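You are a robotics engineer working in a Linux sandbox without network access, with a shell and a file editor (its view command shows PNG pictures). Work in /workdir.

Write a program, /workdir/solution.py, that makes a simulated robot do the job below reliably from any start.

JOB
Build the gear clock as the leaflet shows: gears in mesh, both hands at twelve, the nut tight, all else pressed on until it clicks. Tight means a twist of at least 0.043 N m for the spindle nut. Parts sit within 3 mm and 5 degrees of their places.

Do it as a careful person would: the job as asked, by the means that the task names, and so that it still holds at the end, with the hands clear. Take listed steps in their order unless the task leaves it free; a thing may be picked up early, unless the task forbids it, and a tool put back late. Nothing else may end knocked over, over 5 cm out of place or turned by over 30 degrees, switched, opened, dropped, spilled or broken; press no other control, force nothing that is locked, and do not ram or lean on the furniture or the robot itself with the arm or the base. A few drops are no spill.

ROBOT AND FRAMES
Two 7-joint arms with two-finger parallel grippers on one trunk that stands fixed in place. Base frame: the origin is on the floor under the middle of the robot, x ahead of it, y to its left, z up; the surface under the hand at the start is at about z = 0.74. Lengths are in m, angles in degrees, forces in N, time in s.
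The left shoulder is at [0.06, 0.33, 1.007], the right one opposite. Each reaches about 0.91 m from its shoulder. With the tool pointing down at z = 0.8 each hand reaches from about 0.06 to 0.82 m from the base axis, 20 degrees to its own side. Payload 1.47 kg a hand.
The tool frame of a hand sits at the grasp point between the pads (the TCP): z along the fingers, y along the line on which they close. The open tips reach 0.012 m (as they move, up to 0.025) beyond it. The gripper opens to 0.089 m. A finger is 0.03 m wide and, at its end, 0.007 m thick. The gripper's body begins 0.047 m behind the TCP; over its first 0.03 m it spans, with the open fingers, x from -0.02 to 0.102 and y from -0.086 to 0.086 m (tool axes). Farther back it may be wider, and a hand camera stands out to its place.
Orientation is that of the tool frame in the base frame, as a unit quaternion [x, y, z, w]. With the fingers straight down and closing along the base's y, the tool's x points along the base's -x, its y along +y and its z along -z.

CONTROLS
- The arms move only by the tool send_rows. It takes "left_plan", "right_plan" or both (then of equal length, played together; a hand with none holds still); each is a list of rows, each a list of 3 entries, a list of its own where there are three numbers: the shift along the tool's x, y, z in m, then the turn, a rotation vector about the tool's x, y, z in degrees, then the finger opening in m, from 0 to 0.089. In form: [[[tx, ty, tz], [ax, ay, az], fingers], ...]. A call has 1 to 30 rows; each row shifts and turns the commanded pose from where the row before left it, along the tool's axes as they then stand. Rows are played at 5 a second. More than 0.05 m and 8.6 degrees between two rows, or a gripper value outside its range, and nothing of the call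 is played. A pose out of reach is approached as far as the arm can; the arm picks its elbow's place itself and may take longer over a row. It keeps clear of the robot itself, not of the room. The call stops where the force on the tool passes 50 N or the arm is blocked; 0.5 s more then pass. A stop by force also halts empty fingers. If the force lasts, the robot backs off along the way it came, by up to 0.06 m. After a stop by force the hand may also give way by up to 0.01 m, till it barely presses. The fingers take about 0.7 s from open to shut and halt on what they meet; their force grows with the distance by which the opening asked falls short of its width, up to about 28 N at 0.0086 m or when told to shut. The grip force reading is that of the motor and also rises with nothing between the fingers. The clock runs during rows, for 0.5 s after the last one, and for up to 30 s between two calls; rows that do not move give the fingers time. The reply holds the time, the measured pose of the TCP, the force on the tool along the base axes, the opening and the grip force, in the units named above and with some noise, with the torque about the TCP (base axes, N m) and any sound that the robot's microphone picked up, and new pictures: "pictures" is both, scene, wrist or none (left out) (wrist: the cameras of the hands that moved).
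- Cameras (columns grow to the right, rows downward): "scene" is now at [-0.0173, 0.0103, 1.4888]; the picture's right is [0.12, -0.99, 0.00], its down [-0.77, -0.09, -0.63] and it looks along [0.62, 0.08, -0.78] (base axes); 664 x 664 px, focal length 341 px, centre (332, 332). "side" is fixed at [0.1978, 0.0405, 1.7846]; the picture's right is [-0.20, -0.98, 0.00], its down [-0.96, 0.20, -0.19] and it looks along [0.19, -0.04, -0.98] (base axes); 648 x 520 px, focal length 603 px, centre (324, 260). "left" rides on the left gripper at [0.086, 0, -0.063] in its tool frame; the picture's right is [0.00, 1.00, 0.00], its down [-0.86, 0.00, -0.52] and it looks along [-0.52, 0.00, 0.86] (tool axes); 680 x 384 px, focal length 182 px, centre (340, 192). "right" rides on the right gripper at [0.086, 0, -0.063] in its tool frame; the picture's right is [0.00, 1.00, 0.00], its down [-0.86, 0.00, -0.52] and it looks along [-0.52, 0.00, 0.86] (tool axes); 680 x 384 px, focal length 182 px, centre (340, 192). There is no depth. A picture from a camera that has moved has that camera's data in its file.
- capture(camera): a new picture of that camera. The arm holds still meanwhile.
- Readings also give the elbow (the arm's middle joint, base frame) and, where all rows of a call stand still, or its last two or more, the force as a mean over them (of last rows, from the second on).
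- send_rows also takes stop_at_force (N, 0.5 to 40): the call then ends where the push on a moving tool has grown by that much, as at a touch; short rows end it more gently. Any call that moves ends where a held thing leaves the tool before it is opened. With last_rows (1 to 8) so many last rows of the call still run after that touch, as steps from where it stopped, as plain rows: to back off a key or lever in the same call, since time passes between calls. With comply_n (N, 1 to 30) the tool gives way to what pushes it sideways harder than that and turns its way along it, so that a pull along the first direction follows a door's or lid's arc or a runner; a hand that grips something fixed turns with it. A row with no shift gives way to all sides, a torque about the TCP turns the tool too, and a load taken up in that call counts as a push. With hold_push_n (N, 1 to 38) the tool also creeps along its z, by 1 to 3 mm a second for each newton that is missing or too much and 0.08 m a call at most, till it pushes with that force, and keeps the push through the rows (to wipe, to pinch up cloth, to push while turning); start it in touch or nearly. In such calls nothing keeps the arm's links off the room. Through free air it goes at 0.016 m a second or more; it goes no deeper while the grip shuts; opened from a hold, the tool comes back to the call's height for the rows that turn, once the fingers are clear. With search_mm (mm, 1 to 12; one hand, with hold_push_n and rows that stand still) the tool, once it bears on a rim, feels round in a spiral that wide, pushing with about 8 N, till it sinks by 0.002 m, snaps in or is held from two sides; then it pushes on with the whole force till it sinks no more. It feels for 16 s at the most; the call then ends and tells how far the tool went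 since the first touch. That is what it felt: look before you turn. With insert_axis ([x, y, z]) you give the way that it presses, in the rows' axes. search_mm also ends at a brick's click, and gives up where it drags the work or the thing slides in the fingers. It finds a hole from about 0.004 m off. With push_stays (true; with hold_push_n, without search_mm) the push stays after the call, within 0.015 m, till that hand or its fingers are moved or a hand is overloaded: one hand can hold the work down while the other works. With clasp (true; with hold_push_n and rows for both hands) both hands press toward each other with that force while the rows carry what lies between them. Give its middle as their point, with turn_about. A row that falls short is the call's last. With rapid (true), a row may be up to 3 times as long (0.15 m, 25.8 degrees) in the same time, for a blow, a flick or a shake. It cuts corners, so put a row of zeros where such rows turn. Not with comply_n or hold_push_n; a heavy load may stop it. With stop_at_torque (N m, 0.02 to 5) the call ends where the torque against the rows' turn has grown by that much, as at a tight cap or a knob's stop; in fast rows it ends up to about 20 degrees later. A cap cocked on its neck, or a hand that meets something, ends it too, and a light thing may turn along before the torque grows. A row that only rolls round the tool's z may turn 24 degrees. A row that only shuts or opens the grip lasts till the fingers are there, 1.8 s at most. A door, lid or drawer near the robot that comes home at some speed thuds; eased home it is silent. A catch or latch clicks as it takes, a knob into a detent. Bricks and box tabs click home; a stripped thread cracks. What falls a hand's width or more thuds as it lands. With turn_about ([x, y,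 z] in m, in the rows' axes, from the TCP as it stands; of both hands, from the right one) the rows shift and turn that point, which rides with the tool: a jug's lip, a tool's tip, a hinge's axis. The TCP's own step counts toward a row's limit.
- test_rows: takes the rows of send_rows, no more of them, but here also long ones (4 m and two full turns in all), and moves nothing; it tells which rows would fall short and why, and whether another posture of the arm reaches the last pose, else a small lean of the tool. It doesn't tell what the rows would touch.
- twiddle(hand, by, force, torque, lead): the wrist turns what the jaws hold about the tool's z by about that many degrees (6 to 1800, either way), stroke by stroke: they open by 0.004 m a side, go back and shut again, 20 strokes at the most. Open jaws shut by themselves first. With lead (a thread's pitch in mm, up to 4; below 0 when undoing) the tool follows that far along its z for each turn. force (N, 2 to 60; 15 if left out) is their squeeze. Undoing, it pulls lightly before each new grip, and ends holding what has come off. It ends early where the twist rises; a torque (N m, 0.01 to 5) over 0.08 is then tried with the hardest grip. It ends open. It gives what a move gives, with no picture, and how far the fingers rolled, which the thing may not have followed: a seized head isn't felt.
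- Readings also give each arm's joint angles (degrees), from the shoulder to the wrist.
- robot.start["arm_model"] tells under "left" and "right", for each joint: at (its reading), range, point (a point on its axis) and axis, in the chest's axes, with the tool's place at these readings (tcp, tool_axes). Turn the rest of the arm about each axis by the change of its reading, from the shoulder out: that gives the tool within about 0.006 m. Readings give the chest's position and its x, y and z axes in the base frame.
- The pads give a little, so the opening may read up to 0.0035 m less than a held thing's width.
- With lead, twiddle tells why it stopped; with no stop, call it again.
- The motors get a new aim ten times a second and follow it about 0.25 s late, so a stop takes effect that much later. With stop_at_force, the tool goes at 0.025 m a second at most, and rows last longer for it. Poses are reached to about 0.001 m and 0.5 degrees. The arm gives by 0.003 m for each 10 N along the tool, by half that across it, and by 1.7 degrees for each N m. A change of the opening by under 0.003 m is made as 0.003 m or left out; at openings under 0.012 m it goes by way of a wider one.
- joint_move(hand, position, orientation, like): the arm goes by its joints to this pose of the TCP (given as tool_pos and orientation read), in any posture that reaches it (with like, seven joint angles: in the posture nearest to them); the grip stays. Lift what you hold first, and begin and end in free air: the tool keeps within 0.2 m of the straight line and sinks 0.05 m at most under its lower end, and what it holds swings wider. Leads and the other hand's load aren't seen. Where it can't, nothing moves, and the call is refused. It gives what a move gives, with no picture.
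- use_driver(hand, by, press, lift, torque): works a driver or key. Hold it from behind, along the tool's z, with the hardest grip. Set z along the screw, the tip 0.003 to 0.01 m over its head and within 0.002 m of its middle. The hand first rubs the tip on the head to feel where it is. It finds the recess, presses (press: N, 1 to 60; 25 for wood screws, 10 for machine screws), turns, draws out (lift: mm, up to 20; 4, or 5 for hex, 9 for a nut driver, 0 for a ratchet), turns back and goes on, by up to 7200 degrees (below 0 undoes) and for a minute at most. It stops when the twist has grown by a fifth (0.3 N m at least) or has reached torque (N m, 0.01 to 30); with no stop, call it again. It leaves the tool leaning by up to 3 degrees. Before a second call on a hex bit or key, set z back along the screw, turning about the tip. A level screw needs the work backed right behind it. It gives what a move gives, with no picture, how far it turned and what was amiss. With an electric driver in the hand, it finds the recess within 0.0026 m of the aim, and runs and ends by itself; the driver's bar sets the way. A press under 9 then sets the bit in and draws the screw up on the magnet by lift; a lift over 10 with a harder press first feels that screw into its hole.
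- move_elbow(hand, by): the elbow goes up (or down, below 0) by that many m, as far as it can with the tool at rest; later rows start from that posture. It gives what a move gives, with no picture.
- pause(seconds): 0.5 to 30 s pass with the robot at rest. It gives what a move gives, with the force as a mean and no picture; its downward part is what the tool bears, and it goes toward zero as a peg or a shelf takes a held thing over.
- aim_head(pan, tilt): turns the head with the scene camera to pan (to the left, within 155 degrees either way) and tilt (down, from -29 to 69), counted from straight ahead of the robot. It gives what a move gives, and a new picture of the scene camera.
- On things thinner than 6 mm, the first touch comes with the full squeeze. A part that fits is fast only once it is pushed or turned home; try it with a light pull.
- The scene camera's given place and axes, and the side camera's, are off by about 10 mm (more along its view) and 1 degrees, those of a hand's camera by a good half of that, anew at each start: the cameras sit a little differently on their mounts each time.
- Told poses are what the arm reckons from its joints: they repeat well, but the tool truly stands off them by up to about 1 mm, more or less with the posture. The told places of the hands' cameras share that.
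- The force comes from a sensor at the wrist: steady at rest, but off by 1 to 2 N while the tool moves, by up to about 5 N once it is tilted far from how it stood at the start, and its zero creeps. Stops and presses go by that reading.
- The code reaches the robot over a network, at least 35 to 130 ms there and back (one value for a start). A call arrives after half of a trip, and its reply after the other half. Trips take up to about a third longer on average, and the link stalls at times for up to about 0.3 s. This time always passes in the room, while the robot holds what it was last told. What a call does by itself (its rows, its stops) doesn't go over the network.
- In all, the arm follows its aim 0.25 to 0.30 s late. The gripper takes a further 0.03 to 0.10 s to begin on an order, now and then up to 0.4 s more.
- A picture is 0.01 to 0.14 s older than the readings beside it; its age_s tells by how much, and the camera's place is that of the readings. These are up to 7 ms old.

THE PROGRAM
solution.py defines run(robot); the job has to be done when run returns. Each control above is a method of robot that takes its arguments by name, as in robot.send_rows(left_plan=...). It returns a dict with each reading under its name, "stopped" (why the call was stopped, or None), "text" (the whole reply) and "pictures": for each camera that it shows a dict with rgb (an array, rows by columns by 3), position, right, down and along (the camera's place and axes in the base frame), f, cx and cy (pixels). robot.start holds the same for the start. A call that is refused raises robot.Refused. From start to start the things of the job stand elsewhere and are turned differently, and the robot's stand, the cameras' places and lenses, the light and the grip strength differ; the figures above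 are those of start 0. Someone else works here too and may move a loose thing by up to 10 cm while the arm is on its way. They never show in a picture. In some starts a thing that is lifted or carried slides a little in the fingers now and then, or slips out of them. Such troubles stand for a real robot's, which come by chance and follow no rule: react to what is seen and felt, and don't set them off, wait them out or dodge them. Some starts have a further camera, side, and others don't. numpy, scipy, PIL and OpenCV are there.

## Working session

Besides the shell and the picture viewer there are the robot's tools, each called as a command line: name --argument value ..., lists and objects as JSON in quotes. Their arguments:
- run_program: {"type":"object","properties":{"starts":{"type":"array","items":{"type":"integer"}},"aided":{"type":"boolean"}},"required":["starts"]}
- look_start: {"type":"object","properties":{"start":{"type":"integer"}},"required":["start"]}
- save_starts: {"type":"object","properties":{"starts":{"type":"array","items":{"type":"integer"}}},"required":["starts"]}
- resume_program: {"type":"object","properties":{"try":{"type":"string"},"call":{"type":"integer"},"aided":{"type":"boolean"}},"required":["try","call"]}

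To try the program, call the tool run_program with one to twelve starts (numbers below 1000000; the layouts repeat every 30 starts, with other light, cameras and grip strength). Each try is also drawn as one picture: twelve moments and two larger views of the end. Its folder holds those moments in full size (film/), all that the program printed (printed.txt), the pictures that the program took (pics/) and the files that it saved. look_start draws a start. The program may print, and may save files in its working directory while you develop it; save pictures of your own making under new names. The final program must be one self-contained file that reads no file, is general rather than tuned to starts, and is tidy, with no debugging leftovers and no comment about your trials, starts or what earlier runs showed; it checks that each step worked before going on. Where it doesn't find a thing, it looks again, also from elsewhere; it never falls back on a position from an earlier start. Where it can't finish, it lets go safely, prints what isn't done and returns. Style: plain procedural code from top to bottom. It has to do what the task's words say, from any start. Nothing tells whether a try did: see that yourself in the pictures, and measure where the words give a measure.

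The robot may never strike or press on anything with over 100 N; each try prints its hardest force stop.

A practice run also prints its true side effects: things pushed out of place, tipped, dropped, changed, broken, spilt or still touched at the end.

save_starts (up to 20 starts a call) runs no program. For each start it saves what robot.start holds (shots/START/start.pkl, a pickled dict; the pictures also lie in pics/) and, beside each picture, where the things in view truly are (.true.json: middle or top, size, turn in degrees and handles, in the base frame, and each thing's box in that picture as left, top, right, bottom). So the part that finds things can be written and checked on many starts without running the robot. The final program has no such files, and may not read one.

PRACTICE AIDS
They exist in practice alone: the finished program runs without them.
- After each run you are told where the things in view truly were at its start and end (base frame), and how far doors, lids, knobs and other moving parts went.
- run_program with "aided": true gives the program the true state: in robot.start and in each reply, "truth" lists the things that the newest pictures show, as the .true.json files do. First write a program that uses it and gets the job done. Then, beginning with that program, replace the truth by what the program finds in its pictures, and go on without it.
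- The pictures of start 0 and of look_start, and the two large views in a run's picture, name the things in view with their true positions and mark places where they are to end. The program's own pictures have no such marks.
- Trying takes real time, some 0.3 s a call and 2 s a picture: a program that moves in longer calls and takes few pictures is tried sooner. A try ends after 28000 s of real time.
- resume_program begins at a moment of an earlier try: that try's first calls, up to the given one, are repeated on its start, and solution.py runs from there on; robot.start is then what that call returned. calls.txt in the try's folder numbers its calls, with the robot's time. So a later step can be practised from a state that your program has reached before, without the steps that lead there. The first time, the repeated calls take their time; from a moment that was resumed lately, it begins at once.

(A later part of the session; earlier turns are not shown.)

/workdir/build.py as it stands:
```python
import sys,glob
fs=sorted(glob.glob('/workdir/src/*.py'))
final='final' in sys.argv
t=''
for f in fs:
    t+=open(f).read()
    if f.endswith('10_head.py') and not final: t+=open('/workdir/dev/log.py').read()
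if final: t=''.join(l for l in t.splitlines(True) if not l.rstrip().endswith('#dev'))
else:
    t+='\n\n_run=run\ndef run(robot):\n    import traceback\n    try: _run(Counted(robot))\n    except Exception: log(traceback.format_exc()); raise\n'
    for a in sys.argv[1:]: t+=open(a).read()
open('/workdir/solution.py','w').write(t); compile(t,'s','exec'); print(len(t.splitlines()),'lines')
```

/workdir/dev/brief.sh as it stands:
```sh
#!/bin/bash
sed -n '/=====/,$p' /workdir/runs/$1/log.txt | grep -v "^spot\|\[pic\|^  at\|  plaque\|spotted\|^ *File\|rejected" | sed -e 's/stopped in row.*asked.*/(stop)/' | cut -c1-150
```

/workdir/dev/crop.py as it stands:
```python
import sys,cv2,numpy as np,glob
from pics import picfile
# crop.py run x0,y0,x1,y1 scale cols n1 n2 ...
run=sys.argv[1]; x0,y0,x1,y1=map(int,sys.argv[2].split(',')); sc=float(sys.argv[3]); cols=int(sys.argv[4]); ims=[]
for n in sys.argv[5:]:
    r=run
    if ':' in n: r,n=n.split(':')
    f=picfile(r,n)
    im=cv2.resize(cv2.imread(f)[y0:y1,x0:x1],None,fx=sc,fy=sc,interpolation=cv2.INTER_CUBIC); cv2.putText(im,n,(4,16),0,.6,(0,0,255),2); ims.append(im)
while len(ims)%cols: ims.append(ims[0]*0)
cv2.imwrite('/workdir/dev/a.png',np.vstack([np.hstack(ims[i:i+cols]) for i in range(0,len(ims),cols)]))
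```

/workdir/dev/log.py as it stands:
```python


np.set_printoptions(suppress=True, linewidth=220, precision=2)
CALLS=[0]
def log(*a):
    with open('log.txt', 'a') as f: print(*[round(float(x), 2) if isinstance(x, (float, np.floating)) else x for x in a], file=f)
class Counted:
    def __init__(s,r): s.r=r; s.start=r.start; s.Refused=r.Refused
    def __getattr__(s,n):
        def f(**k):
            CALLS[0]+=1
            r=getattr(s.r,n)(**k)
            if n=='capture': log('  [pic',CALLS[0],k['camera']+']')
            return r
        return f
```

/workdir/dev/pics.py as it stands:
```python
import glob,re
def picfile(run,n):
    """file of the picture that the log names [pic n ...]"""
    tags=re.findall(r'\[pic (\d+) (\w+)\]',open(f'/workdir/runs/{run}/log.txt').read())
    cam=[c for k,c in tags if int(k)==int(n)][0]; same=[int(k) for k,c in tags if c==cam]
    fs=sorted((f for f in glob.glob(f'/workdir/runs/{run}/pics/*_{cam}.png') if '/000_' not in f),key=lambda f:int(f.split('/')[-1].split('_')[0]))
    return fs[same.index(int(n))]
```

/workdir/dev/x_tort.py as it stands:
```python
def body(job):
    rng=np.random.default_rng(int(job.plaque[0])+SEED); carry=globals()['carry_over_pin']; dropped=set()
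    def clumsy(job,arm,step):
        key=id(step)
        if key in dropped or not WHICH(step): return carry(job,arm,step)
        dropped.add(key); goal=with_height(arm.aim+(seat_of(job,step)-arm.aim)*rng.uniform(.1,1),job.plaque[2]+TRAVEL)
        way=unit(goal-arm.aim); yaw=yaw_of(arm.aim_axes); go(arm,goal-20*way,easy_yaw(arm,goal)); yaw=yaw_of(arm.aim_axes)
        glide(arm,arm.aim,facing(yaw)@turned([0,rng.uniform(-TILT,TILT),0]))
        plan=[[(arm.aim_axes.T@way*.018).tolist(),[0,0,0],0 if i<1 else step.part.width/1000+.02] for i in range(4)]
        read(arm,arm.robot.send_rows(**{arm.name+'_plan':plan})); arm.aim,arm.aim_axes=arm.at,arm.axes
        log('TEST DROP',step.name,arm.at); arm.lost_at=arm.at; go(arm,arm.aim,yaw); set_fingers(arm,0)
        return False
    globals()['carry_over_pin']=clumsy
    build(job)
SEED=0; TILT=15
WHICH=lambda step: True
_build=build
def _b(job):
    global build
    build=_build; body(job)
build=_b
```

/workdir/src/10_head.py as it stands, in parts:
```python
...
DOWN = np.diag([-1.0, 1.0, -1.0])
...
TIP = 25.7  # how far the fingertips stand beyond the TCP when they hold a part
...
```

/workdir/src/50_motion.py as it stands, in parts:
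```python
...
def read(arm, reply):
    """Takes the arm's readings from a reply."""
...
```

```bash
cd /workdir && dev/brief.sh 035_start23 | sed -n '/===== black/,$p' | grep -v "survey" | cut -c1-120 | head -60; dev/brief.sh 035_start23 | grep -n "REFIND\|=====" | head -20; dev/brief.sh 035_start25 | grep -B6 -m2 "REFIND" | cut -c1-120; grep "RESULT" runs/035_start2[35]/log.txt | cut -c1-100
```

```text
===== black gear call 294
  felt 0.26 yaw 11.56 shift 0
  grip 15.0 [  0.27   0.6  -31.6    7.64] [451.41 126.63 745.1 ]
TEST DROP black gear [ 355.9 -168.4  832.1]
LOST 0.0 [ 355.9 -168.4  832.1]
   leaning [357.48 -93.31 764.49   5.36  26.47  -7.27] 0.18
   leaning [ 317.58 -266.3   751.61   10.8    42.76   -7.36] 0.1
   leaning [354.66 -97.15 779.74   6.18  -1.52  -2.55] 0.41
  felt -0.35 yaw 0.6 shift 0
  grip 0.0 [  0.16   0.6  -31.2    5.57] [354.65 -97.13 766.7 ]
GRASP failed
   leaning [354.64 -97.74 780.25   6.01   0.36  -2.45] 0.4
  felt -1.25 yaw -35.44 shift 0
  grip 0.0 [ -0.51   0.6  -31.9   41.25] [354.67 -97.69 766.3 ]
GRASP failed
  elbow left moved [ 0.4 -0.2 -0.2] lean 92.05 34.08 [10.2, 28.1, 49.2, 114.6, -28.3, 49.5, -140.3] [34.9, 20.7, 21.8, 1
   leaning [354.53 -98.03 779.85   5.9    0.32  -1.96] 0.42
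  felt -0.75 yaw 51.53 shift 0
  grip 0.0 [ -0.13   0.6  -31.7  -45.44] [354.56 -97.99 766.4 ]
GRASP failed
   leaning [354.81 -98.02 779.88   5.99   1.45  -2.17] 0.4
  felt -0.58 yaw 0.56 shift 0
  grip 0.0 [ -0.04   0.6  -31.1    5.7 ] [354.85 -97.98 766.6 ]
GRASP failed
   leaning [354.47 -97.74 780.03   5.92   0.38  -3.98] 0.38
  felt -0.63 yaw -35.46 shift 0
  grip 0.0 [ -0.09   0.6  -31.3   41.38] [354.5  -97.74 766.7 ]
GRASP failed
   leaning [354.85 -98.08 779.82   6.09   0.54  -2.04] 0.41
  felt -0.82 yaw 51.56 shift 0
  grip 0.0 [ -0.21   0.6  -31.8  -45.55] [354.88 -98.05 766.3 ]
GRASP failed
   leaning [353.67 -98.02 773.89   6.39   0.25 -17.77] 0.22
   leaning [ 391.95 -142.79  772.08   11.39  -19.71  -10.72] -0.17
   leaning [310.28 -73.09 775.32   6.98  17.85 -39.69] -0.09
   leaning [331.08  -7.07 757.12  18.89  11.59  36.32] -0.06
   leaning [361.92 -97.82 765.19   8.28  -9.1  -23.41] 0.31
   leaning [ 380.32 -134.34  792.54   16.74   -2.21   35.28] -0.4
   leaning [355.66 -98.36 780.16   6.07   0.78   1.17] 0.38
  felt -0.96 yaw -5.39 shift 0
  grip 0.0 [ -0.36   0.6  -31.5   11.42] [355.64 -98.35 766.5 ]
GRASP failed
   leaning [354.74 -98.13 771.12   6.86  -0.78 -20.  ] 0.25
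   leaning [315.03 -47.9  781.38   7.38   6.64 -34.28] -0.05
   leaning [ 369.4  -141.53  770.52   25.27  -38.49   12.81] -0.0
   leaning [361.13 -97.89 765.71   4.15   8.46 -22.21] 0.29
   leaning [ 413.21 -144.86  771.78   20.79   -5.75   34.47] -0.42
   leaning [355.7  -98.45 780.14   6.24   0.8    1.18] 0.39
  felt -0.94 yaw 52.61 shift 0
  grip 0.0 [  0.01   0.6  -31.6  -46.32] [355.66 -98.44 766.5 ]
GRASP failed
   leaning [352.87 -98.52 774.91   6.2    1.64 -18.5 ] 0.24
   leaning [311.83 -60.46 774.92   9.47  15.71 -39.03] -0.09
   leaning [ 363.67 -137.42  780.38   -2.53  -29.54   29.14] -0.12
   leaning [331.32 -20.71 758.2   13.51  10.49  42.62] -0.1
   leaning [362.54 -98.16 764.55   9.76  -8.   -23.41] 0.29
   leaning [ 421.55 -146.85  766.3    17.62   -5.27   34.89] -0.46
   leaning [ 386.82 -138.56  779.02   13.14   24.93   25.57] -0.25
   leaning [355.88 -98.57 779.94   6.32   1.41   1.85] 0.42
  felt -0.74 yaw -35.38 shift 0
1:===== brass gear call 43
15:REFIND plaque
27:===== silver gear call 125
52:===== copper gear call 189
87:===== black gear call 294
runs/035_start23/log.txt:RESULT right [489.0735685813406, -95.68185874746685, 758.0999877477392, 277
runs/035_start23/log.txt:RESULT left [488.9259540495016, -96.00152164358093, 757.9000438482841, 277.
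runs/035_start25/log.txt:RESULT right [518.3495269359706, -99.2547612185632, 757.7000244536974, 274.
runs/035_start25/log.txt:RESULT left [518.444589797753, -99.16239624454126, 757.9000184953023, 274.6
```

```bash
cd /workdir && dev/brief.sh 035_start23 | sed -n '1,27p' | cut -c1-120; P=$(sed -n '/TEST DROP black/,$p' runs/035_start23/log.txt | grep -o "pic [0-9]*" | head -3 | cut -d' ' -f2); cd dev; python3 crop.py 035_start23 220,0,460,200 2 3 $P
```

```text
===== brass gear call 43
  survey (0, 270) left 
  felt 0.22 yaw 6.49 shift 0
  grip 14.7 [  0.2    0.6  -31.5   -3.47] [370.68 122.01 745.5 ]
TEST DROP brass gear [416.   49.5 833.1]
LOST 0.0 [416.   49.5 833.1]
   leaning [400.08  89.21 760.14   2.65  -6.7   -1.2 ] 0.54
   leaning [399.76  88.68 764.03   2.62  -8.49   0.13] 0.68
  felt -2.72 yaw -76.1 shift 10.5
  grip 15.7 [ 10.95   0.6  -31.4   78.83] [399.95  88.   749.5 ]
PUT DOWN [460.86 -69.8  760.28] -76.1
   leaning [460.38 -68.68 776.44   5.02  -4.81  -1.25] 0.69
  felt -0.54 yaw -15.87 shift 0
  grip 16.1 [ -0.3    0.6  -31.6   20.84] [460.38 -68.7  763.2 ]
REFIND plaque
  held [ -1.29   0.3  -31.6   22.61] change [-0.99 -0.3  -0.    1.76] score 0.55
  sunk -1.45 foot 21.75 xy err [-0.06 -0.18]
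  pull -0.3
  sunk -0.55 foot 20.85 xy err [-0.43  0.56]
  pull 0.0
  sunk -1.55 foot 21.85 xy err [0.95 1.27]
  pull 0.0
  held [  0.34   0.09 -33.15  21.83] change [ 0.09 -0.21 -0.   -0.78] score 0.58
  sunk 19.24 foot 1.06 xy err [0.46 0.07]
  seen 0.5 [0.56 0.1  1.7 ] lacks 0.0
  touch: foot 1.36 gap 10.9 False
===== silver gear call 125
```

View /workdir/dev/a.png

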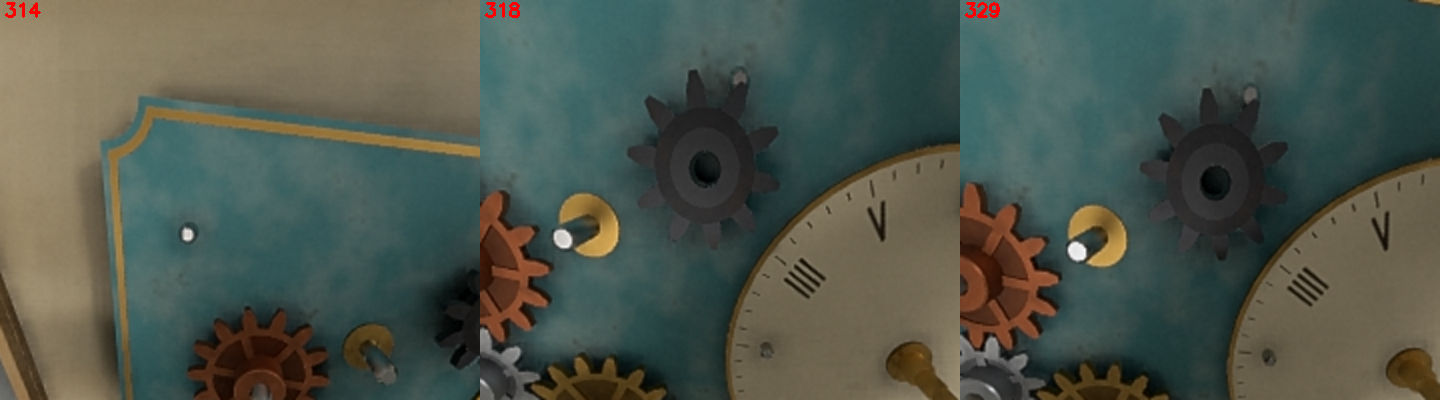

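```bash
cd /workdir/dev; sed -e 's/^WHICH=.*/WHICH=lambda step: step.part.fit!="mesh"/' -e 's/^    build(job)/    for s in job.steps:\n        log("=====", s.name, "call", CALLS[0]); s.done=do_step(job,s)\n        if not s.done: log("STEP failed")/' x_tort.py > x_torto.py; cd ..; python3 build.py dev/x_torto.py
```

```text
1663 lines
```

run_program --starts '[27,28,29,20,22]'

```text
start 27: the program ran to its end; ended at 6783 s after 4153 calls; force stops 0; side effects: none; picture: runs/036_start27/film.png
truly, at the start (base frame, m): clock plaque middle [0.485, -0.035, 0.764], turned -99.0 degrees; brass gear middle [0.418, 0.177, 0.752], turned 22.0 degrees; silver gear middle [0.416, 0.257, 0.752], turned -13.0 degrees; copper gear middle [0.498, 0.259, 0.752], turned 8.0 degrees; black gear middle [0.5, 0.177, 0.752], turned -20.0 degrees; red axle cap middle [0.4, 0.327, 0.752], turned -90.0 degrees; red axle cap middle [0.446, 0.327, 0.752], turned -90.0 degrees; red axle cap middle [0.492, 0.327, 0.752], turned -90.0 degrees; red axle cap middle [0.538, 0.327, 0.752], turned -90.0 degrees; hour pearl middle [0.402, -0.245, 0.753], turned -90.0 degrees; hour pearl middle [0.402, -0.297, 0.753], turned -90.0 degrees; hour pearl middle [0.402, -0.349, 0.753], turned -90.0 degrees; hour pearl middle [0.402, -0.401, 0.753], turned -90.0 degrees; cream rose stud middle [0.456, -0.299, 0.756], turned -90.0 degrees; pink rose stud middle [0.456, -0.415, 0.756], turned -90.0 degrees; brown rose stud middle [0.456, -0.241, 0.756], turned -90.0 degrees
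truly, at the end (base frame, m): clock plaque middle [0.475, 0.036, 0.77], turned -95.0 degrees; brass gear middle [0.509, -0.009, 0.77], turned 0.0 degrees; silver gear middle [0.492, -0.046, 0.767], turned -24.0 degrees; copper gear middle [0.454, -0.039, 0.768], turned -28.0 degrees; black gear middle [0.445, -0.004, 0.769], turned -20.0 degrees; red axle cap middle [0.454, -0.04, 0.781], turned -123.0 degrees; red axle cap middle [0.49, 0.116, 0.746], turned -6.0 degrees; red axle cap middle [0.491, -0.047, 0.781], turned -83.0 degrees; red axle cap middle [0.509, -0.01, 0.783], turned 114.0 degrees; hour pearl middle [0.47, -0.013, 0.767], turned -128.0 degrees; hour pearl middle [0.45, 0.048, 0.774], turned 39.0 degrees; hour pearl middle [0.476, 0.0, 0.768], turned 100.0 degrees; hour pearl middle [0.364, 0.116, 0.746], turned -153.0 degrees; cream rose stud middle [0.575, -0.152, 0.749], turned 75.0 degrees; pink rose stud middle [0.418, 0.053, 0.774], turned -83.0 degrees; brown rose stud middle [0.444, 0.108, 0.784], turned -171.0 degrees
Not done: cap, pearl, pearl, pearl, hour hand, minute hand, nut, cream rose, pink rose, brown rose, teal rose

start 28: the program ran to its end; ended at 5361 s after 3404 calls; force stops 1, the hardest at 50 N; side effects: none; picture: runs/036_start28/film.png
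truly, at the start (base frame, m): clock plaque middle [0.428, 0.037, 0.764], turned -165.0 degrees; brass gear middle [0.369, 0.274, 0.752], turned 26.0 degrees; silver gear middle [0.361, 0.354, 0.752], turned -9.0 degrees; copper gear middle [0.443, 0.362, 0.752], turned 12.0 degrees; black gear middle [0.451, 0.281, 0.752], turned -16.0 degrees; red axle cap middle [0.34, 0.423, 0.752], turned -86.0 degrees; red axle cap middle [0.386, 0.426, 0.752], turned -86.0 degrees; red axle cap middle [0.431, 0.43, 0.752], turned -86.0 degrees; red axle cap middle [0.477, 0.433, 0.752], turned -86.0 degrees; hour pearl middle [0.352, -0.145, 0.753], turned -90.0 degrees; hour pearl middle [0.352, -0.197, 0.753], turned -90.0 degrees; hour pearl middle [0.352, -0.249, 0.753], turned -90.0 degrees; hour pearl middle [0.352, -0.301, 0.753], turned -90.0 degrees; cream rose stud middle [0.406, -0.199, 0.756], turned -90.0 degrees; pink rose stud middle [0.406, -0.315, 0.756], turned -90.0 degrees; brown rose stud middle [0.406, -0.141, 0.756], turned -90.0 degrees
truly, at the end (base frame, m): clock plaque middle [0.425, 0.036, 0.764], turned -168.0 degrees; brass gear middle [0.392, -0.01, 0.766], turned -15.0 degrees; silver gear middle [0.351, -0.005, 0.766], turned -76.0 degrees; copper gear middle [0.347, 0.033, 0.766], turned -14.0 degrees; black gear middle [0.378, 0.053, 0.766], turned -26.0 degrees; red axle cap middle [0.351, -0.005, 0.779], turned 165.0 degrees; red axle cap middle [0.392, -0.01, 0.779], turned 151.0 degrees; red axle cap middle [0.375, 0.019, 0.764], turned 96.0 degrees; red axle cap middle [0.42, 0.133, 0.746], turned -128.0 degrees; hour pearl middle [0.473, 0.09, 0.768], turned 14.0 degrees; hour pearl middle [0.492, -0.002, 0.768], turned 34.0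 degrees; hour pearl middle [0.436, 0.034, 0.768], turned 101.0 degrees; hour pearl middle [0.528, 0.054, 0.768], turned -128.0 degrees; cream rose stud middle [0.452, -0.062, 0.75], turned 74.0 degrees; pink rose stud middle [0.337, -0.041, 0.768], turned -34.0 degrees; brown rose stud middle [0.376, -0.081, 0.75], turned -20.0 degrees
Not done: cap, cap, cream rose, brown rose, teal rose

start 29: the program ran to its end; ended at 7981 s after 4517 calls; force stops 6, the hardest at 62 N; side effects: clock plaque on the floor; clock gear16 on the floor; clock gear11 on the floor; clock gear14 on the floor; clock gear10 on the floor; clock cap1 on the floor; picture: runs/036_start29/film.png
truly, at the start (base frame, m): clock plaque middle [0.546, -0.037, 0.764], turned -94.0 degrees; brass gear middle [0.46, 0.184, 0.752], turned 16.0 degrees; silver gear middle [0.466, 0.264, 0.752], turned -19.0 degrees; copper gear middle [0.547, 0.258, 0.752], turned 2.0 degrees; black gear middle [0.541, 0.176, 0.752], turned -26.0 degrees; red axle cap middle [0.457, 0.335, 0.752], turned -96.0 degrees; red axle cap middle [0.502, 0.331, 0.752], turned -96.0 degrees; red axle cap middle [0.548, 0.326, 0.752], turned -96.0 degrees; red axle cap middle [0.594, 0.321, 0.752], turned -96.0 degrees; hour pearl middle [0.461, -0.238, 0.753], turned -94.0 degrees; hour pearl middle [0.457, -0.29, 0.753], turned -94.0 degrees; hour pearl middle [0.453, -0.342, 0.753], turned -94.0 degrees; hour pearl middle [0.45, -0.394, 0.753], turned -94.0 degrees; cream rose stud middle [0.511, -0.296, 0.756], turned -94.0 degrees; pink rose stud middle [0.502, -0.411, 0.756], turned -94.0 degrees; brown rose stud middle [0.515, -0.238, 0.756], turned -94.0 degrees
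truly, at the end (base frame, m): clock plaque middle [-0.107, -0.407, 0.024], turned 159.0 degrees; brass gear middle [-0.159, -0.428, 0.026], turned -101.0 degrees; silver gear middle [-0.191, -0.401, 0.026], turned -164.0 degrees; copper gear middle [0.109, -0.461, 0.006], turned -123.0 degrees; black gear middle [-0.137, -0.367, 0.026], turned -121.0 degrees; red axle cap middle [-0.137, -0.367, 0.039], turned 101.0 degrees; red axle cap middle [0.024, -0.308, 0.006], turned -84.0 degrees; red axle cap middle [-0.19, -0.401, 0.039], turned -62.0 degrees; red axle cap middle [-0.159, -0.428, 0.039], turned 108.0 degrees; hour pearl middle [0.544, 0.113, 0.746], turned -130.0 degrees; hour pearl middle [-0.071, -0.476, 0.028], turned -151.0 degrees; hour pearl middle [-0.098, -0.415, 0.028], turned 179.0 degrees; hour pearl middle [0.505, -0.392, 0.751], turned -127.0 degrees; cream rose stud middle [0.48, 0.171, 0.75], turned 95.0 degrees; pink rose stud middle [0.513, -0.413, 0.756], turned -93.0 degrees; brown rose stud middle [0.351, -0.324, 0.75], turned -2.0 degrees
Not done: pearl, pearl, hour hand, minute hand, nut, cream rose, pink rose, brown rose, teal rose

start 20: the program ran to its end; ended at 11928 s after 6578 calls; force stops 0; side effects: clock pearl0 on the floor; clock pearl1 on the floor; clock rose brown on the floor; clock nut on the floor; clock rose teal is still touched; picture: runs/036_start20/film.png
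truly, at the start (base frame, m): clock plaque middle [0.542, -0.084, 0.764], turned -162.0 degrees; brass gear middle [0.455, 0.133, 0.752], turned 19.0 degrees; silver gear middle [0.457, 0.213, 0.752], turned -16.0 degrees; copper gear middle [0.539, 0.211, 0.752], turned 5.0 degrees; black gear middle [0.537, 0.129, 0.752], turned -23.0 degrees; red axle cap middle [0.445, 0.284, 0.752], turned -93.0 degrees; red axle cap middle [0.49, 0.281, 0.752], turned -93.0 degrees; red axle cap middle [0.536, 0.279, 0.752], turned -93.0 degrees; red axle cap middle [0.582, 0.277, 0.752], turned -93.0 degrees; hour pearl middle [0.452, -0.295, 0.753], turned -90.0 degrees; hour pearl middle [0.452, -0.347, 0.753], turned -90.0 degrees; hour pearl middle [0.452, -0.399, 0.753], turned -90.0 degrees; hour pearl middle [0.452, -0.451, 0.753], turned -90.0 degrees; cream rose stud middle [0.506, -0.349, 0.756], turned -90.0 degrees; pink rose stud middle [0.506, -0.465, 0.756], turned -90.0 degrees; brown rose stud middle [0.506, -0.291, 0.756], turned -90.0 degrees
truly, at the end (base frame, m): clock plaque middle [0.385, 0.331, 0.773], turned 150.0 degrees; brass gear middle [0.33, 0.319, 0.766], turned -25.0 degrees; silver gear middle [0.303, 0.349, 0.763], turned -131.0 degrees; copper gear middle [0.324, 0.381, 0.767], turned -18.0 degrees; black gear middle [0.36, 0.375, 0.773], turned -85.0 degrees; red axle cap middle [0.61, 0.133, 0.746], turned 26.0 degrees; red axle cap middle [0.473, 0.328, 0.752], turned -79.0 degrees; red axle cap middle [0.301, 0.35, 0.776], turned -60.0 degrees; red axle cap middle [0.328, 0.318, 0.779], turned -114.0 degrees; hour pearl middle [0.082, -0.349, 0.007], turned 66.0 degrees; hour pearl middle [0.182, -0.69, 0.006], turned -47.0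 degrees; hour pearl middle [0.385, -0.16, 0.746], turned -145.0 degrees; hour pearl middle [0.21, -0.046, 0.052], turned -143.0 degrees; cream rose stud middle [0.687, -0.147, 0.753], turned -143.0 degrees; pink rose stud middle [0.505, -0.158, 0.75], turned -69.0 degrees; brown rose stud middle [0.023, -0.567, 0.01], turned -38.0 degrees
Not done: cap, cap, pearl, pearl, pearl, pearl, hour hand, minute hand, nut, cream rose, pink rose, brown rose, teal rose

start 22: the program ran to its end; ended at 6941 s after 4478 calls; force stops 15, the hardest at 72 N; side effects: clock rose cream on the floor; picture: runs/036_start22/film.png
truly, at the start (base frame, m): clock plaque middle [0.536, 0.068, 0.764], turned -166.0 degrees; brass gear middle [0.454, 0.29, 0.752], turned 15.0 degrees; silver gear middle [0.462, 0.369, 0.752], turned -20.0 degrees; copper gear middle [0.544, 0.361, 0.752], turned 1.0 degrees; black gear middle [0.536, 0.28, 0.752], turned -27.0 degrees; red axle cap middle [0.455, 0.441, 0.752], turned -97.0 degrees; red axle cap middle [0.501, 0.435, 0.752], turned -97.0 degrees; red axle cap middle [0.546, 0.429, 0.752], turned -97.0 degrees; red axle cap middle [0.592, 0.424, 0.752], turned -97.0 degrees; hour pearl middle [0.452, -0.145, 0.753], turned -90.0 degrees; hour pearl middle [0.452, -0.197, 0.753], turned -90.0 degrees; hour pearl middle [0.452, -0.249, 0.753], turned -90.0 degrees; hour pearl middle [0.452, -0.301, 0.753], turned -90.0 degrees; cream rose stud middle [0.506, -0.199, 0.756], turned -90.0 degrees; pink rose stud middle [0.506, -0.315, 0.756], turned -90.0 degrees; brown rose stud middle [0.506, -0.141, 0.756], turned -90.0 degrees
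truly, at the end (base frame, m): clock plaque middle [0.409, -0.189, 0.775], turned -122.0 degrees; brass gear middle [0.399, -0.222, 0.775], turned 27.0 degrees; silver gear middle [0.387, -0.27, 0.774], turned -40.0 degrees; copper gear middle [0.356, -0.247, 0.769], turned -10.0 degrees; black gear middle [0.364, -0.211, 0.77], turned 2.0 degrees; red axle cap middle [0.362, -0.211, 0.783], turned -11.0 degrees; red axle cap middle [0.354, -0.247, 0.782], turned 150.0 degrees; red axle cap middle [0.384, -0.27, 0.788], turned -78.0 degrees; red axle cap middle [0.376, -0.193, 0.77], turned -178.0 degrees; hour pearl middle [0.482, -0.167, 0.79], turned -29.0 degrees; hour pearl middle [0.467, -0.102, 0.787], turned -78.0 degrees; hour pearl middle [0.418, -0.182, 0.78], turned -59.0 degrees; hour pearl middle [0.693, 0.103, 0.746], turned -79.0 degrees; cream rose stud middle [0.207, 0.344, 0.013], turned 112.0 degrees; pink rose stud middle [0.45, -0.31, 0.759], turned 35.0 degrees; brown rose stud middle [0.5, -0.124, 0.756], turned -117.0 degrees
Not done: hour hand, minute hand, nut, cream rose, pink rose, brown rose, teal rose
```

```bash
cd /workdir && cat > dev/steps.py <<'EOF'
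import sys,glob,re
for p in sys.argv[1:]:
  for d in sorted(glob.glob('/workdir/runs/'+p+'*')):
    t=open(d+'/log.txt').read(); out=[]
    for s in t.split('===== ')[1:]:
        h=s.split('\n')[0]; 
        if 'gear' in h and 'TEST' not in s: continue
        ev=''.join({'GRASP failed':'g','TIP OVER':'T','PUT DOWN':'P','REFIND':'R','FASTEN failed':'F','STEP failed':'XXX','LOST':'L','DRAW':'D','WARY':'.'}[m] for m in re.findall('GRASP failed|TIP OVER|PUT DOWN|REFIND|FASTEN failed|STEP failed|LOST|DRAW|WARY',s))
        ev=re.sub(r'\.{4,}','~',ev)
        out.append(h.replace(' call ','@').replace(' rose','').replace(' hand','')+':'+(ev if len(ev)<26 else ev[:18]+'…'+ev[-6:]))
    print(d.split('/')[-1],' '.join(out))
EOF
python3 dev/steps.py 036
```

```text
036_start20 cap@172:L cap@231:.L cap@285:.LgggPgggggTgPRL.ggg~XXX cap@623:~XXX pearl@710:LPgRPgRPgggRPRPRPR…gggXXX pearl@1293:.LPRL.RPRPRLTRPTPg…gggXXX pearl@1864:.ggggggggggggggggg…gggXXX pearl@2106:.ggggggggggggggggg…gggXXX hour@2341:LRLgggggg~gggggg~g…g~gXXX minute@2926:Lggg~ggg~g~ggggg..…gggXXX nut@3938:LRPLPgRL~ggggggggg…gggXXX cream@4367:LgggRPgggPLTgggggg…gggXXX pink@4768:LPPTTTRL...TTRL.RP…PRPXXX brown@5401:LPTRPRPRPRPRPRPRPR…gggXXX teal@6151:LgTgTPPgTTRL..RPRP…gggXXX
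036_start22 cap@150:LPT cap@230:.L cap@284:.LPPT cap@385:.LgPT pearl@481:L pearl@553:.ggggggLPT pearl@708:.ggggPPTLT pearl@878:.gPLgggR hour@1033:LF~XXX minute@1289:Lgggggggggggg~XXX nut@1741:Lgggggg...PgTTgggg…gTgXXX cream@2072:LgTgggggggggTggTgg…gggXXX pink@2359:gL~RFgRRRRF..RRRRR…gggXXX brown@3467:.g.g.g.gg.g.g.g.gg…g.gXXX teal@4123:.g.ggggggggggggggg…gggXXX
036_start27 cap@269:LPPT cap@375:.L cap@428:.L. cap@495:.gggggg~gggggg~ggg…gggXXX pearl@963:L pearl@1026:.LggggPggggggggggg…gggXXX pearl@1328:.LPgggggggggggg.RR…PgPXXX pearl@1672:.ggggTggPggPgPgggg…gPgXXX hour@1973:Lgggggg.g.g.g.g.g~…ggPXXX minute@2421:gggggPg~XXX nut@2650:LggggRFgggPggggggg….ggXXX cream@2950:Lggggggggggggggggg…gggXXX pink@3243:LTggggggggggggTggP…gggXXX brown@3583:L...Tggggggggggggg…gggXXX teal@3849:Lggggggggggggggggg…gggXXX
036_start28 cap@154:Lggggggg.g cap@312:.Lggggggggggggggggg. cap@626:...ggggggggggg.TTL…gggXXX cap@974:.ggggggggggg.ggggg…gggXXX pearl@1380:LPPT pearl@1500:.LgPTTPT pearl@1656:.Lg pearl@1725:.TTPTL hour@1876:Lgg minute@1981:L. nut@2094:LT cream@2290:Lggggggggggggggggg…gggXXX pink@2645:gL brown@2731:Lggggggggggggggggg…~ggXXX teal@3114:Lggggggggggggggggg…gggXXX
036_start29 cap@194:L cap@253:.L.T cap@337:.LPT cap@426:.L pearl@485:LPT pearl@584:.Lgggggg. pearl@729:.LgggggggggTRPgggg….ggXXX pearl@1290:..gggggg.g.g.g...P…gggXXX hour@1757:L~XXX minute@1934:LRPggg...ggg~gRPRP…g.gXXX nut@2753:~XXX cream@2863:PPgggggTgTgPggggPg…gggXXX pink@3176:~g.ggggggggggggggg…gggXXX brown@3680:PggggLRPPRP.TTRPRP…PLPXXX teal@4315:LgPggP~XXX
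```

```bash
cd /workdir && cat > dev/step.sh <<'EOF'
#!/bin/bash
# step.sh RUN CALL [N]: compact log of one step
awk -v c=$2 '/^=====/{on=($NF==c)} on' /workdir/runs/$1/log.txt | grep -v "^spot\|^  at\|  plaque\|spotted\|rejected\|elbow\|leaning" | sed -e 's/stopped in row.*asked.*/(stop)/' -e 's/; the commanded.*//' -e 's/  */ /g' | awk '/\[pic/{p=$2; next} /identify/{printf "%s ", p} {print}' | sed -e 's/\] \([-0-9.]* [0-9]*\) \[.*/] \1/' | cut -c1-110 | tr '\n' '|' | sed -e 's/|GRASP failed|/ X\n/g' -e 's/|\([0-9]*  identify\)/\n\1/g' | head -${3:-12} | cut -c1-${W:-230}
EOF
chmod +x dev/step.sh; for a in "28 154" "28 2290" "28 2731" "28 3114" "27 495" "27 1026" "22 553" "29 584"; do set -- $a; echo "#### $a"; dev/step.sh 036_start$1 $2 7; done
```

```text
#### 28 154
===== cap call 154| survey (0, 270) left | felt -0.57 yaw 50.89 shift 0| grip 12.8 [ 0.03 0.6 -27.6 -51.03] [477.31 433.44 744.8 ]|TEST DROP cap [413.9 82.9 833.5]|LOST 0.0 [413.9 82.9 833.5]
178  identify [420.87 133.78 739.37 0. ] 0.37 0| felt 11.73 yaw 12.47 shift 0 X
186  identify [420.76 133.76 739.37 0. ] 0.32 0| felt 11.73 yaw 65.46 shift 0 X
194  identify [420.78 133.81 739.37 0. ] 0.33 0| felt 11.93 yaw 110.46 shift 0 X
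202  identify [420.68 133.75 739.37 0. ] 0.35 0| felt 11.83 yaw 11.45 shift 0| grip 0.0 [ -0.81 0.6 -38.53 -11.36] [420.68 133.75 745.37] X
213  identify [420.59 133.88 739.37 0. ] 0.43 0| felt 11.63 yaw 64.46 shift 0| grip 0.0 [ -0.06 0.6 -38.53 -64.52] [420.59 133.88 745.37] X
224  identify [420.79 133.81 739.37 0. ] 0.38 0| felt 11.73 yaw 110.46 shift 0| grip 0.0 [ 0.27 0.6 -38.43 -110.36] [420.79 133.81 745.37] X
#### 28 2290
===== cream rose call 2290| survey (0, -270) right | felt 0.12 yaw -29.18 shift 0| grip 28.0 [ 0.23 0.6 -32.27 29.07] [ 406.02 -198.34 745.83]|TEST DROP cream rose [454.1 4.7 833.4]|LOST 0.0 [454.1 4.7 833.4]
2314  identify [454.98 1.36 760.72 241.94] 0.28 62| felt 2.78 yaw -28.01 shift 0| grip 0.0 [ -0.23 0.6 -27.8 270.07] [454.79 1.79 763.5 ] X
2325  identify none [462.06 9.24 765.72 0. ] 0.14
2333  identify [456.91 0.33 754.72 242.36] 0.3 62| felt 0.48 yaw -118.23 shift 0| grip 0.0 [ -0.23 0.6 -27.8 360.35] [456.9 0.41 761.2 ] X
2344  identify none [464.36 7.79 754.72 0. ] 0.13
2352  identify [455.06 1.76 760.72 241.44] 0.3 62| felt 0.45 yaw 3.02 shift -10.5| grip 0.0 [-10.28 0.6 -27.63 238.46] [455.03 1.82 761.17] X
2363  identify none [462.45 9.38 765.72 0. ] 0.15
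#### 28 2731
===== brown rose call 2731| survey (0, -270) right | felt 0.77 yaw -23.3 shift 0| grip 28.4 [ 0.39 0.6 -31.6 23.32] [ 405.73 -140.34 745.9 ]|TEST DROP brown rose [355.3 -25.9 832.2]|LOST 0.0 [355.3 -25.9 832.2]
2755  identify [384.72 -85.58 739.12 0. ] 0.37 0| felt 5.91 yaw -67.03 shift 0 X
2763  identify [384.54 -85.67 739.12 -0. ] 0.32 0| felt 12.91 yaw -89.03 shift 0 X
2771  identify [384.27 -85.75 745.12 0. ] 0.29 0| felt 13.07 yaw -1.01 shift 0 X
2779  identify [385.38 -84.93 739.12 0. ] 0.3 0| felt 12.74 yaw -62.01 shift 0| grip 0.0 [ 0.63 0.6 -39.78 62.01] [385.38 -84.93 745.12] X
2790  identify [382.77 -86.48 739.12 0. ] 0.26 0| felt 13.11 yaw -89.97 shift 0| grip 0.0 [ -0.12 0.6 -40.08 90. ] [382.77 -86.48 745.12] X
2801  identify [382.47 -85.96 739.12 -0. ] 0.36 0| felt 12.87 yaw -0.88 shift 0| grip 0.0 [ 0.17 0.6 -39.58 1.03] [382.47 -85.96 745.12] X
#### 28 3114
===== teal rose call 3114| survey (-90, 170) left | survey (0, 60) left | survey (0, -270) right | felt 0.84 yaw -38.3 shift 0| grip 27.6 [ 0.46 0.6 -32.03 38.28] [ 420.16 -248.43 745.97]|TEST DROP teal rose [414.5 -80. 832.9]|LOS
3142  identify [479.47 -34.3 751.82 -74.26] 0.31 62| felt 3.21 yaw 15.18 shift 10.5 X
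3150  identify [480.25 -34.24 751.82 -75.08] 0.34 62| felt 3.24 yaw -90.86 shift 10.5| grip 0.0 [ 10.25 0.6 -29.88 15.73] [480.25 -34.24 757.82] X
3161  identify [484.72 -32.96 751.82 -74.82] 0.32 62| felt 3.41 yaw -65.03 shift 0| grip 0.0 [ 0.3 0.6 -29.98 -9.98] [484.72 -32.96 757.82] X
3172  identify [490.03 -31.69 751.82 -75.27] 0.34 62| felt 3.34 yaw 14.75 shift 10.5| grip 0.0 [ 10.36 0.6 -29.78 -89.98] [490.03 -31.69 757.82] X
3183  identify [495.99 -29.33 757.82 -75.18] 0.33 62| felt 3.41 yaw -94.41 shift 10.5| grip 0.0 [ 9.67 0.6 -29.68 19.28] [495.99 -29.33 757.82] X
3194  identify [500.41 -29.25 751.82 -75.05] 0.32 62| felt 3.37 yaw -63.67 shift 10.5| grip 0.0 [ 6.9 0.6 -29.78 -11.29] [500.41 -29.25 757.82] X
#### 27 495
===== cap call 495| survey (0, 270) left WARY
501  identify [485.43 97.98 739. -89.06] 0.5 62| felt 12.1 yaw 90.39 shift -10.5 X
509  identify [485.24 98.01 739. 269. ] 0.55 62| felt 12.3 yaw 70.39 shift -10.5 X
517  identify [485.51 97.83 739. -89.62] 0.56 62| felt 15.0 yaw 0.38 shift 10.5 X
525  identify [485.41 97.88 739. -89.88] 0.54 62| felt 12.2 yaw 91.38 shift -10.5| grip 0.0 [ -10.02 0.6 -39.2 -181.09] [485.41 97.88 745. ] X
536  identify [485.45 97.87 739. -90.22] 0.53 62| felt 12.3 yaw 70.38 shift -10.5| grip 0.0 [ -10.18 0.6 -38.9 -160.52] [485.45 97.87 745. ] X
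547  identify [485.27 97.79 739. 268.73] 0.55 62| felt 14.9 yaw -0.64 shift 10.5| grip 0.0 [ 9.97 0.6 -42. 269.42] [485.27 97.79 745. ] X
#### 27 1026
===== pearl call 1026| survey (0, -270) right WARY
1032  identify [ 402.91 -245.01 745.21 0. ] 0.81 0| felt -0.21 yaw -29.08 shift 0| grip 11.9 [ 0.04 0.6 -28.3 28.96] [ 402.92 -245.02 745. ]|TEST DROP pearl [479.3 -56.9 832.3]|LOST 0.0 [479.3 -56.9 832.3]
1052  identify [495.69 -98.47 757.91 51.53] 0.57 62| felt 14.39 yaw -39.01 shift 10.5 X
1060  identify [495.51 -98.05 751.91 57.06] 0.58 62| felt 14.49 yaw -107.96 shift 0 X
1068  identify [495.08 -98.94 757.91 51.96] 0.51 62| felt 22.79 yaw -67.03 shift 10.5 X
1076  identify [495.14 -98.63 751.91 48.73] 0.55 62| felt 23.59 yaw -31.0 shift 10.5 X
1084  identify [495.13 -99.53 762.91 54.05] 0.49 62| felt 13.99 yaw -106.09 shift 0| grip 8.4 [ 0.16 0.6 -41.19 160.47] [495.13 -99.53 757.91]|PUT DOWN [466.29 -2.27 760.21] -211.08| !! None stopped in row 6 (right hand): the held
#### 22 553
===== pearl call 553| survey (0, -270) right WARY
560  identify [ 514.61 -174.59 749.82 -71.06] 0.83 62| felt 14.58 yaw -71.13 shift 10.5 X
568  identify [ 514.67 -174.59 749.82 -70.79] 0.83 62| felt 18.58 yaw -1.13 shift -10.5 X
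576  identify [ 514.72 -174.43 749.82 -70.53] 0.83 62| felt 18.78 yaw -53.11 shift 10.5 X
584  identify [ 514.83 -174.4 749.82 -69.95] 0.83 62| felt 17.58 yaw -86.11 shift 10.5 X
592  identify [ 514.68 -174.42 749.82 -70.04] 0.83 62| felt 19.78 yaw -1.11 shift 0 X
600  identify [ 514.71 -174.59 749.82 -70.23] 0.83 62| felt 17.88 yaw -58.13 shift 10.5 X
#### 29 584
===== pearl call 584| survey (0, -270) right WARY
591  identify [ 461.89 -238.49 745.1 0. ] 0.78 0| felt 0.3 yaw -28.17 shift 0| grip 11.8 [ -0.06 0.6 -27.5 28.13] [ 461.87 -238.48 745.4 ]|TEST DROP pearl [ 519.6 -102.3 832.1]|LOST 0.0 [ 519.6 -102.3 832.1]
611  identify none [510.16 -68.63 751.8 235.91] 0.11
615  identify [ 516.01 -170.3 745.1 0. ] 0.58 0| felt 12.6 yaw -23.7 shift 0 X
623  identify [ 516.26 -170.69 739.1 160.69] 0.6 62| felt 5.3 yaw -108.75 shift -10.5| grip 0.0 [-10.72 0.6 -32.2 269.5 ] [ 516.26 -170.69 745.1 ] X
634  identify [ 523.44 -171.33 739.1 167.81] 0.52 62| felt 5.6 yaw -78.1 shift -10.5| grip 0.0 [-10.58 0.6 -32.8 245.79] [ 523.44 -171.33 745.1 ] X
645  identify [ 527.28 -172.24 739.1 161.96] 0.57 62| felt 12.6 yaw -18.34 shift 0| grip 0.0 [ -0.11 0.6 -39.2 180.38] [ 527.28 -172.24 745.1 ] X
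```

```bash
cd /workdir; ls; wc -l src/*.py; cat build.py; ls dev
```

```text
build.py
dev
pics
runs
shots
solution.py
src
start0
  123 src/10_head.py
   94 src/15_parts.py
  154 src/20_pictures.py
   62 src/30_plaque.py
  217 src/40_find.py
  154 src/50_motion.py
  128 src/60_ready.py
  118 src/65_search.py
  184 src/70_fetch.py
  384 src/80_fit.py
 1618 total
import sys,glob
fs=sorted(glob.glob('/workdir/src/*.py'))
final='final' in sys.argv
t=''
for f in fs:
    t+=open(f).read()
    if f.endswith('10_head.py') and not final: t+=open('/workdir/dev/log.py').read()
if final: t=''.join(l for l in t.splitlines(True) if not l.rstrip().endswith('#dev'))
else:
    t+='\n\n_run=run\ndef run(robot):\n    import traceback\n    try: _run(Counted(robot))\n    except Exception: log(traceback.format_exc()); raise\n'
    for a in sys.argv[1:]: t+=open(a).read()
open('/workdir/solution.py','w').write(t); compile(t,'s','exec'); print(len(t.splitlines()),'lines')
a.png
b.png
b1.py
b2.py
b3.py
b4.py
b5.py
b6.py
b7.py
ba.npy
ba.py
ba_view.py
base.py
brief.sh
chk.py
core.py
crop.py
data.py
drops.py
e1.py
e2.py
e3.py
e4.py
e5.py
e6.py
ed.py
fitgeo.py
fitgeo2.py
held.py
leaf.py
leaf0.png
leaf1.png
leaf2.png
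leaf3.png
leaf4.png
leaf5.png
leaf6.png
leaf7.png
leaf8.png
log.py
m0.png
m12.png
m18.png
m24.png
m6.png
mont.py
mot.py
odd.sh
p1.py
p2.py
p3.py
p4.py
p5.py
pecks.py
pics.py
pink.py
res.py
rosey.py
s.png
slides.py
step.sh
steps.py
t1.py
t10.py
t11.py
t12.py
t2.py
t20.py
t21.py
t22.py
t3.py
t30.py
t31.py
t32.py
t33.py
t34.py
t35.py
t36.py
t37.py
t38.py
t39.py
t4.py
t40.py
t41.py
t42.pkl
t42.py
t43.py
t44.py
t5.py
t50.py
t51.py
t52.py
t6.py
t7.py
t8.py
t9.py
top.pkl
top.py
tri.py
truth.py
vis.py
x_pearl.py
x_res.py
x_tort.py
x_tortg.py
x_torto.py
zoom.py
```

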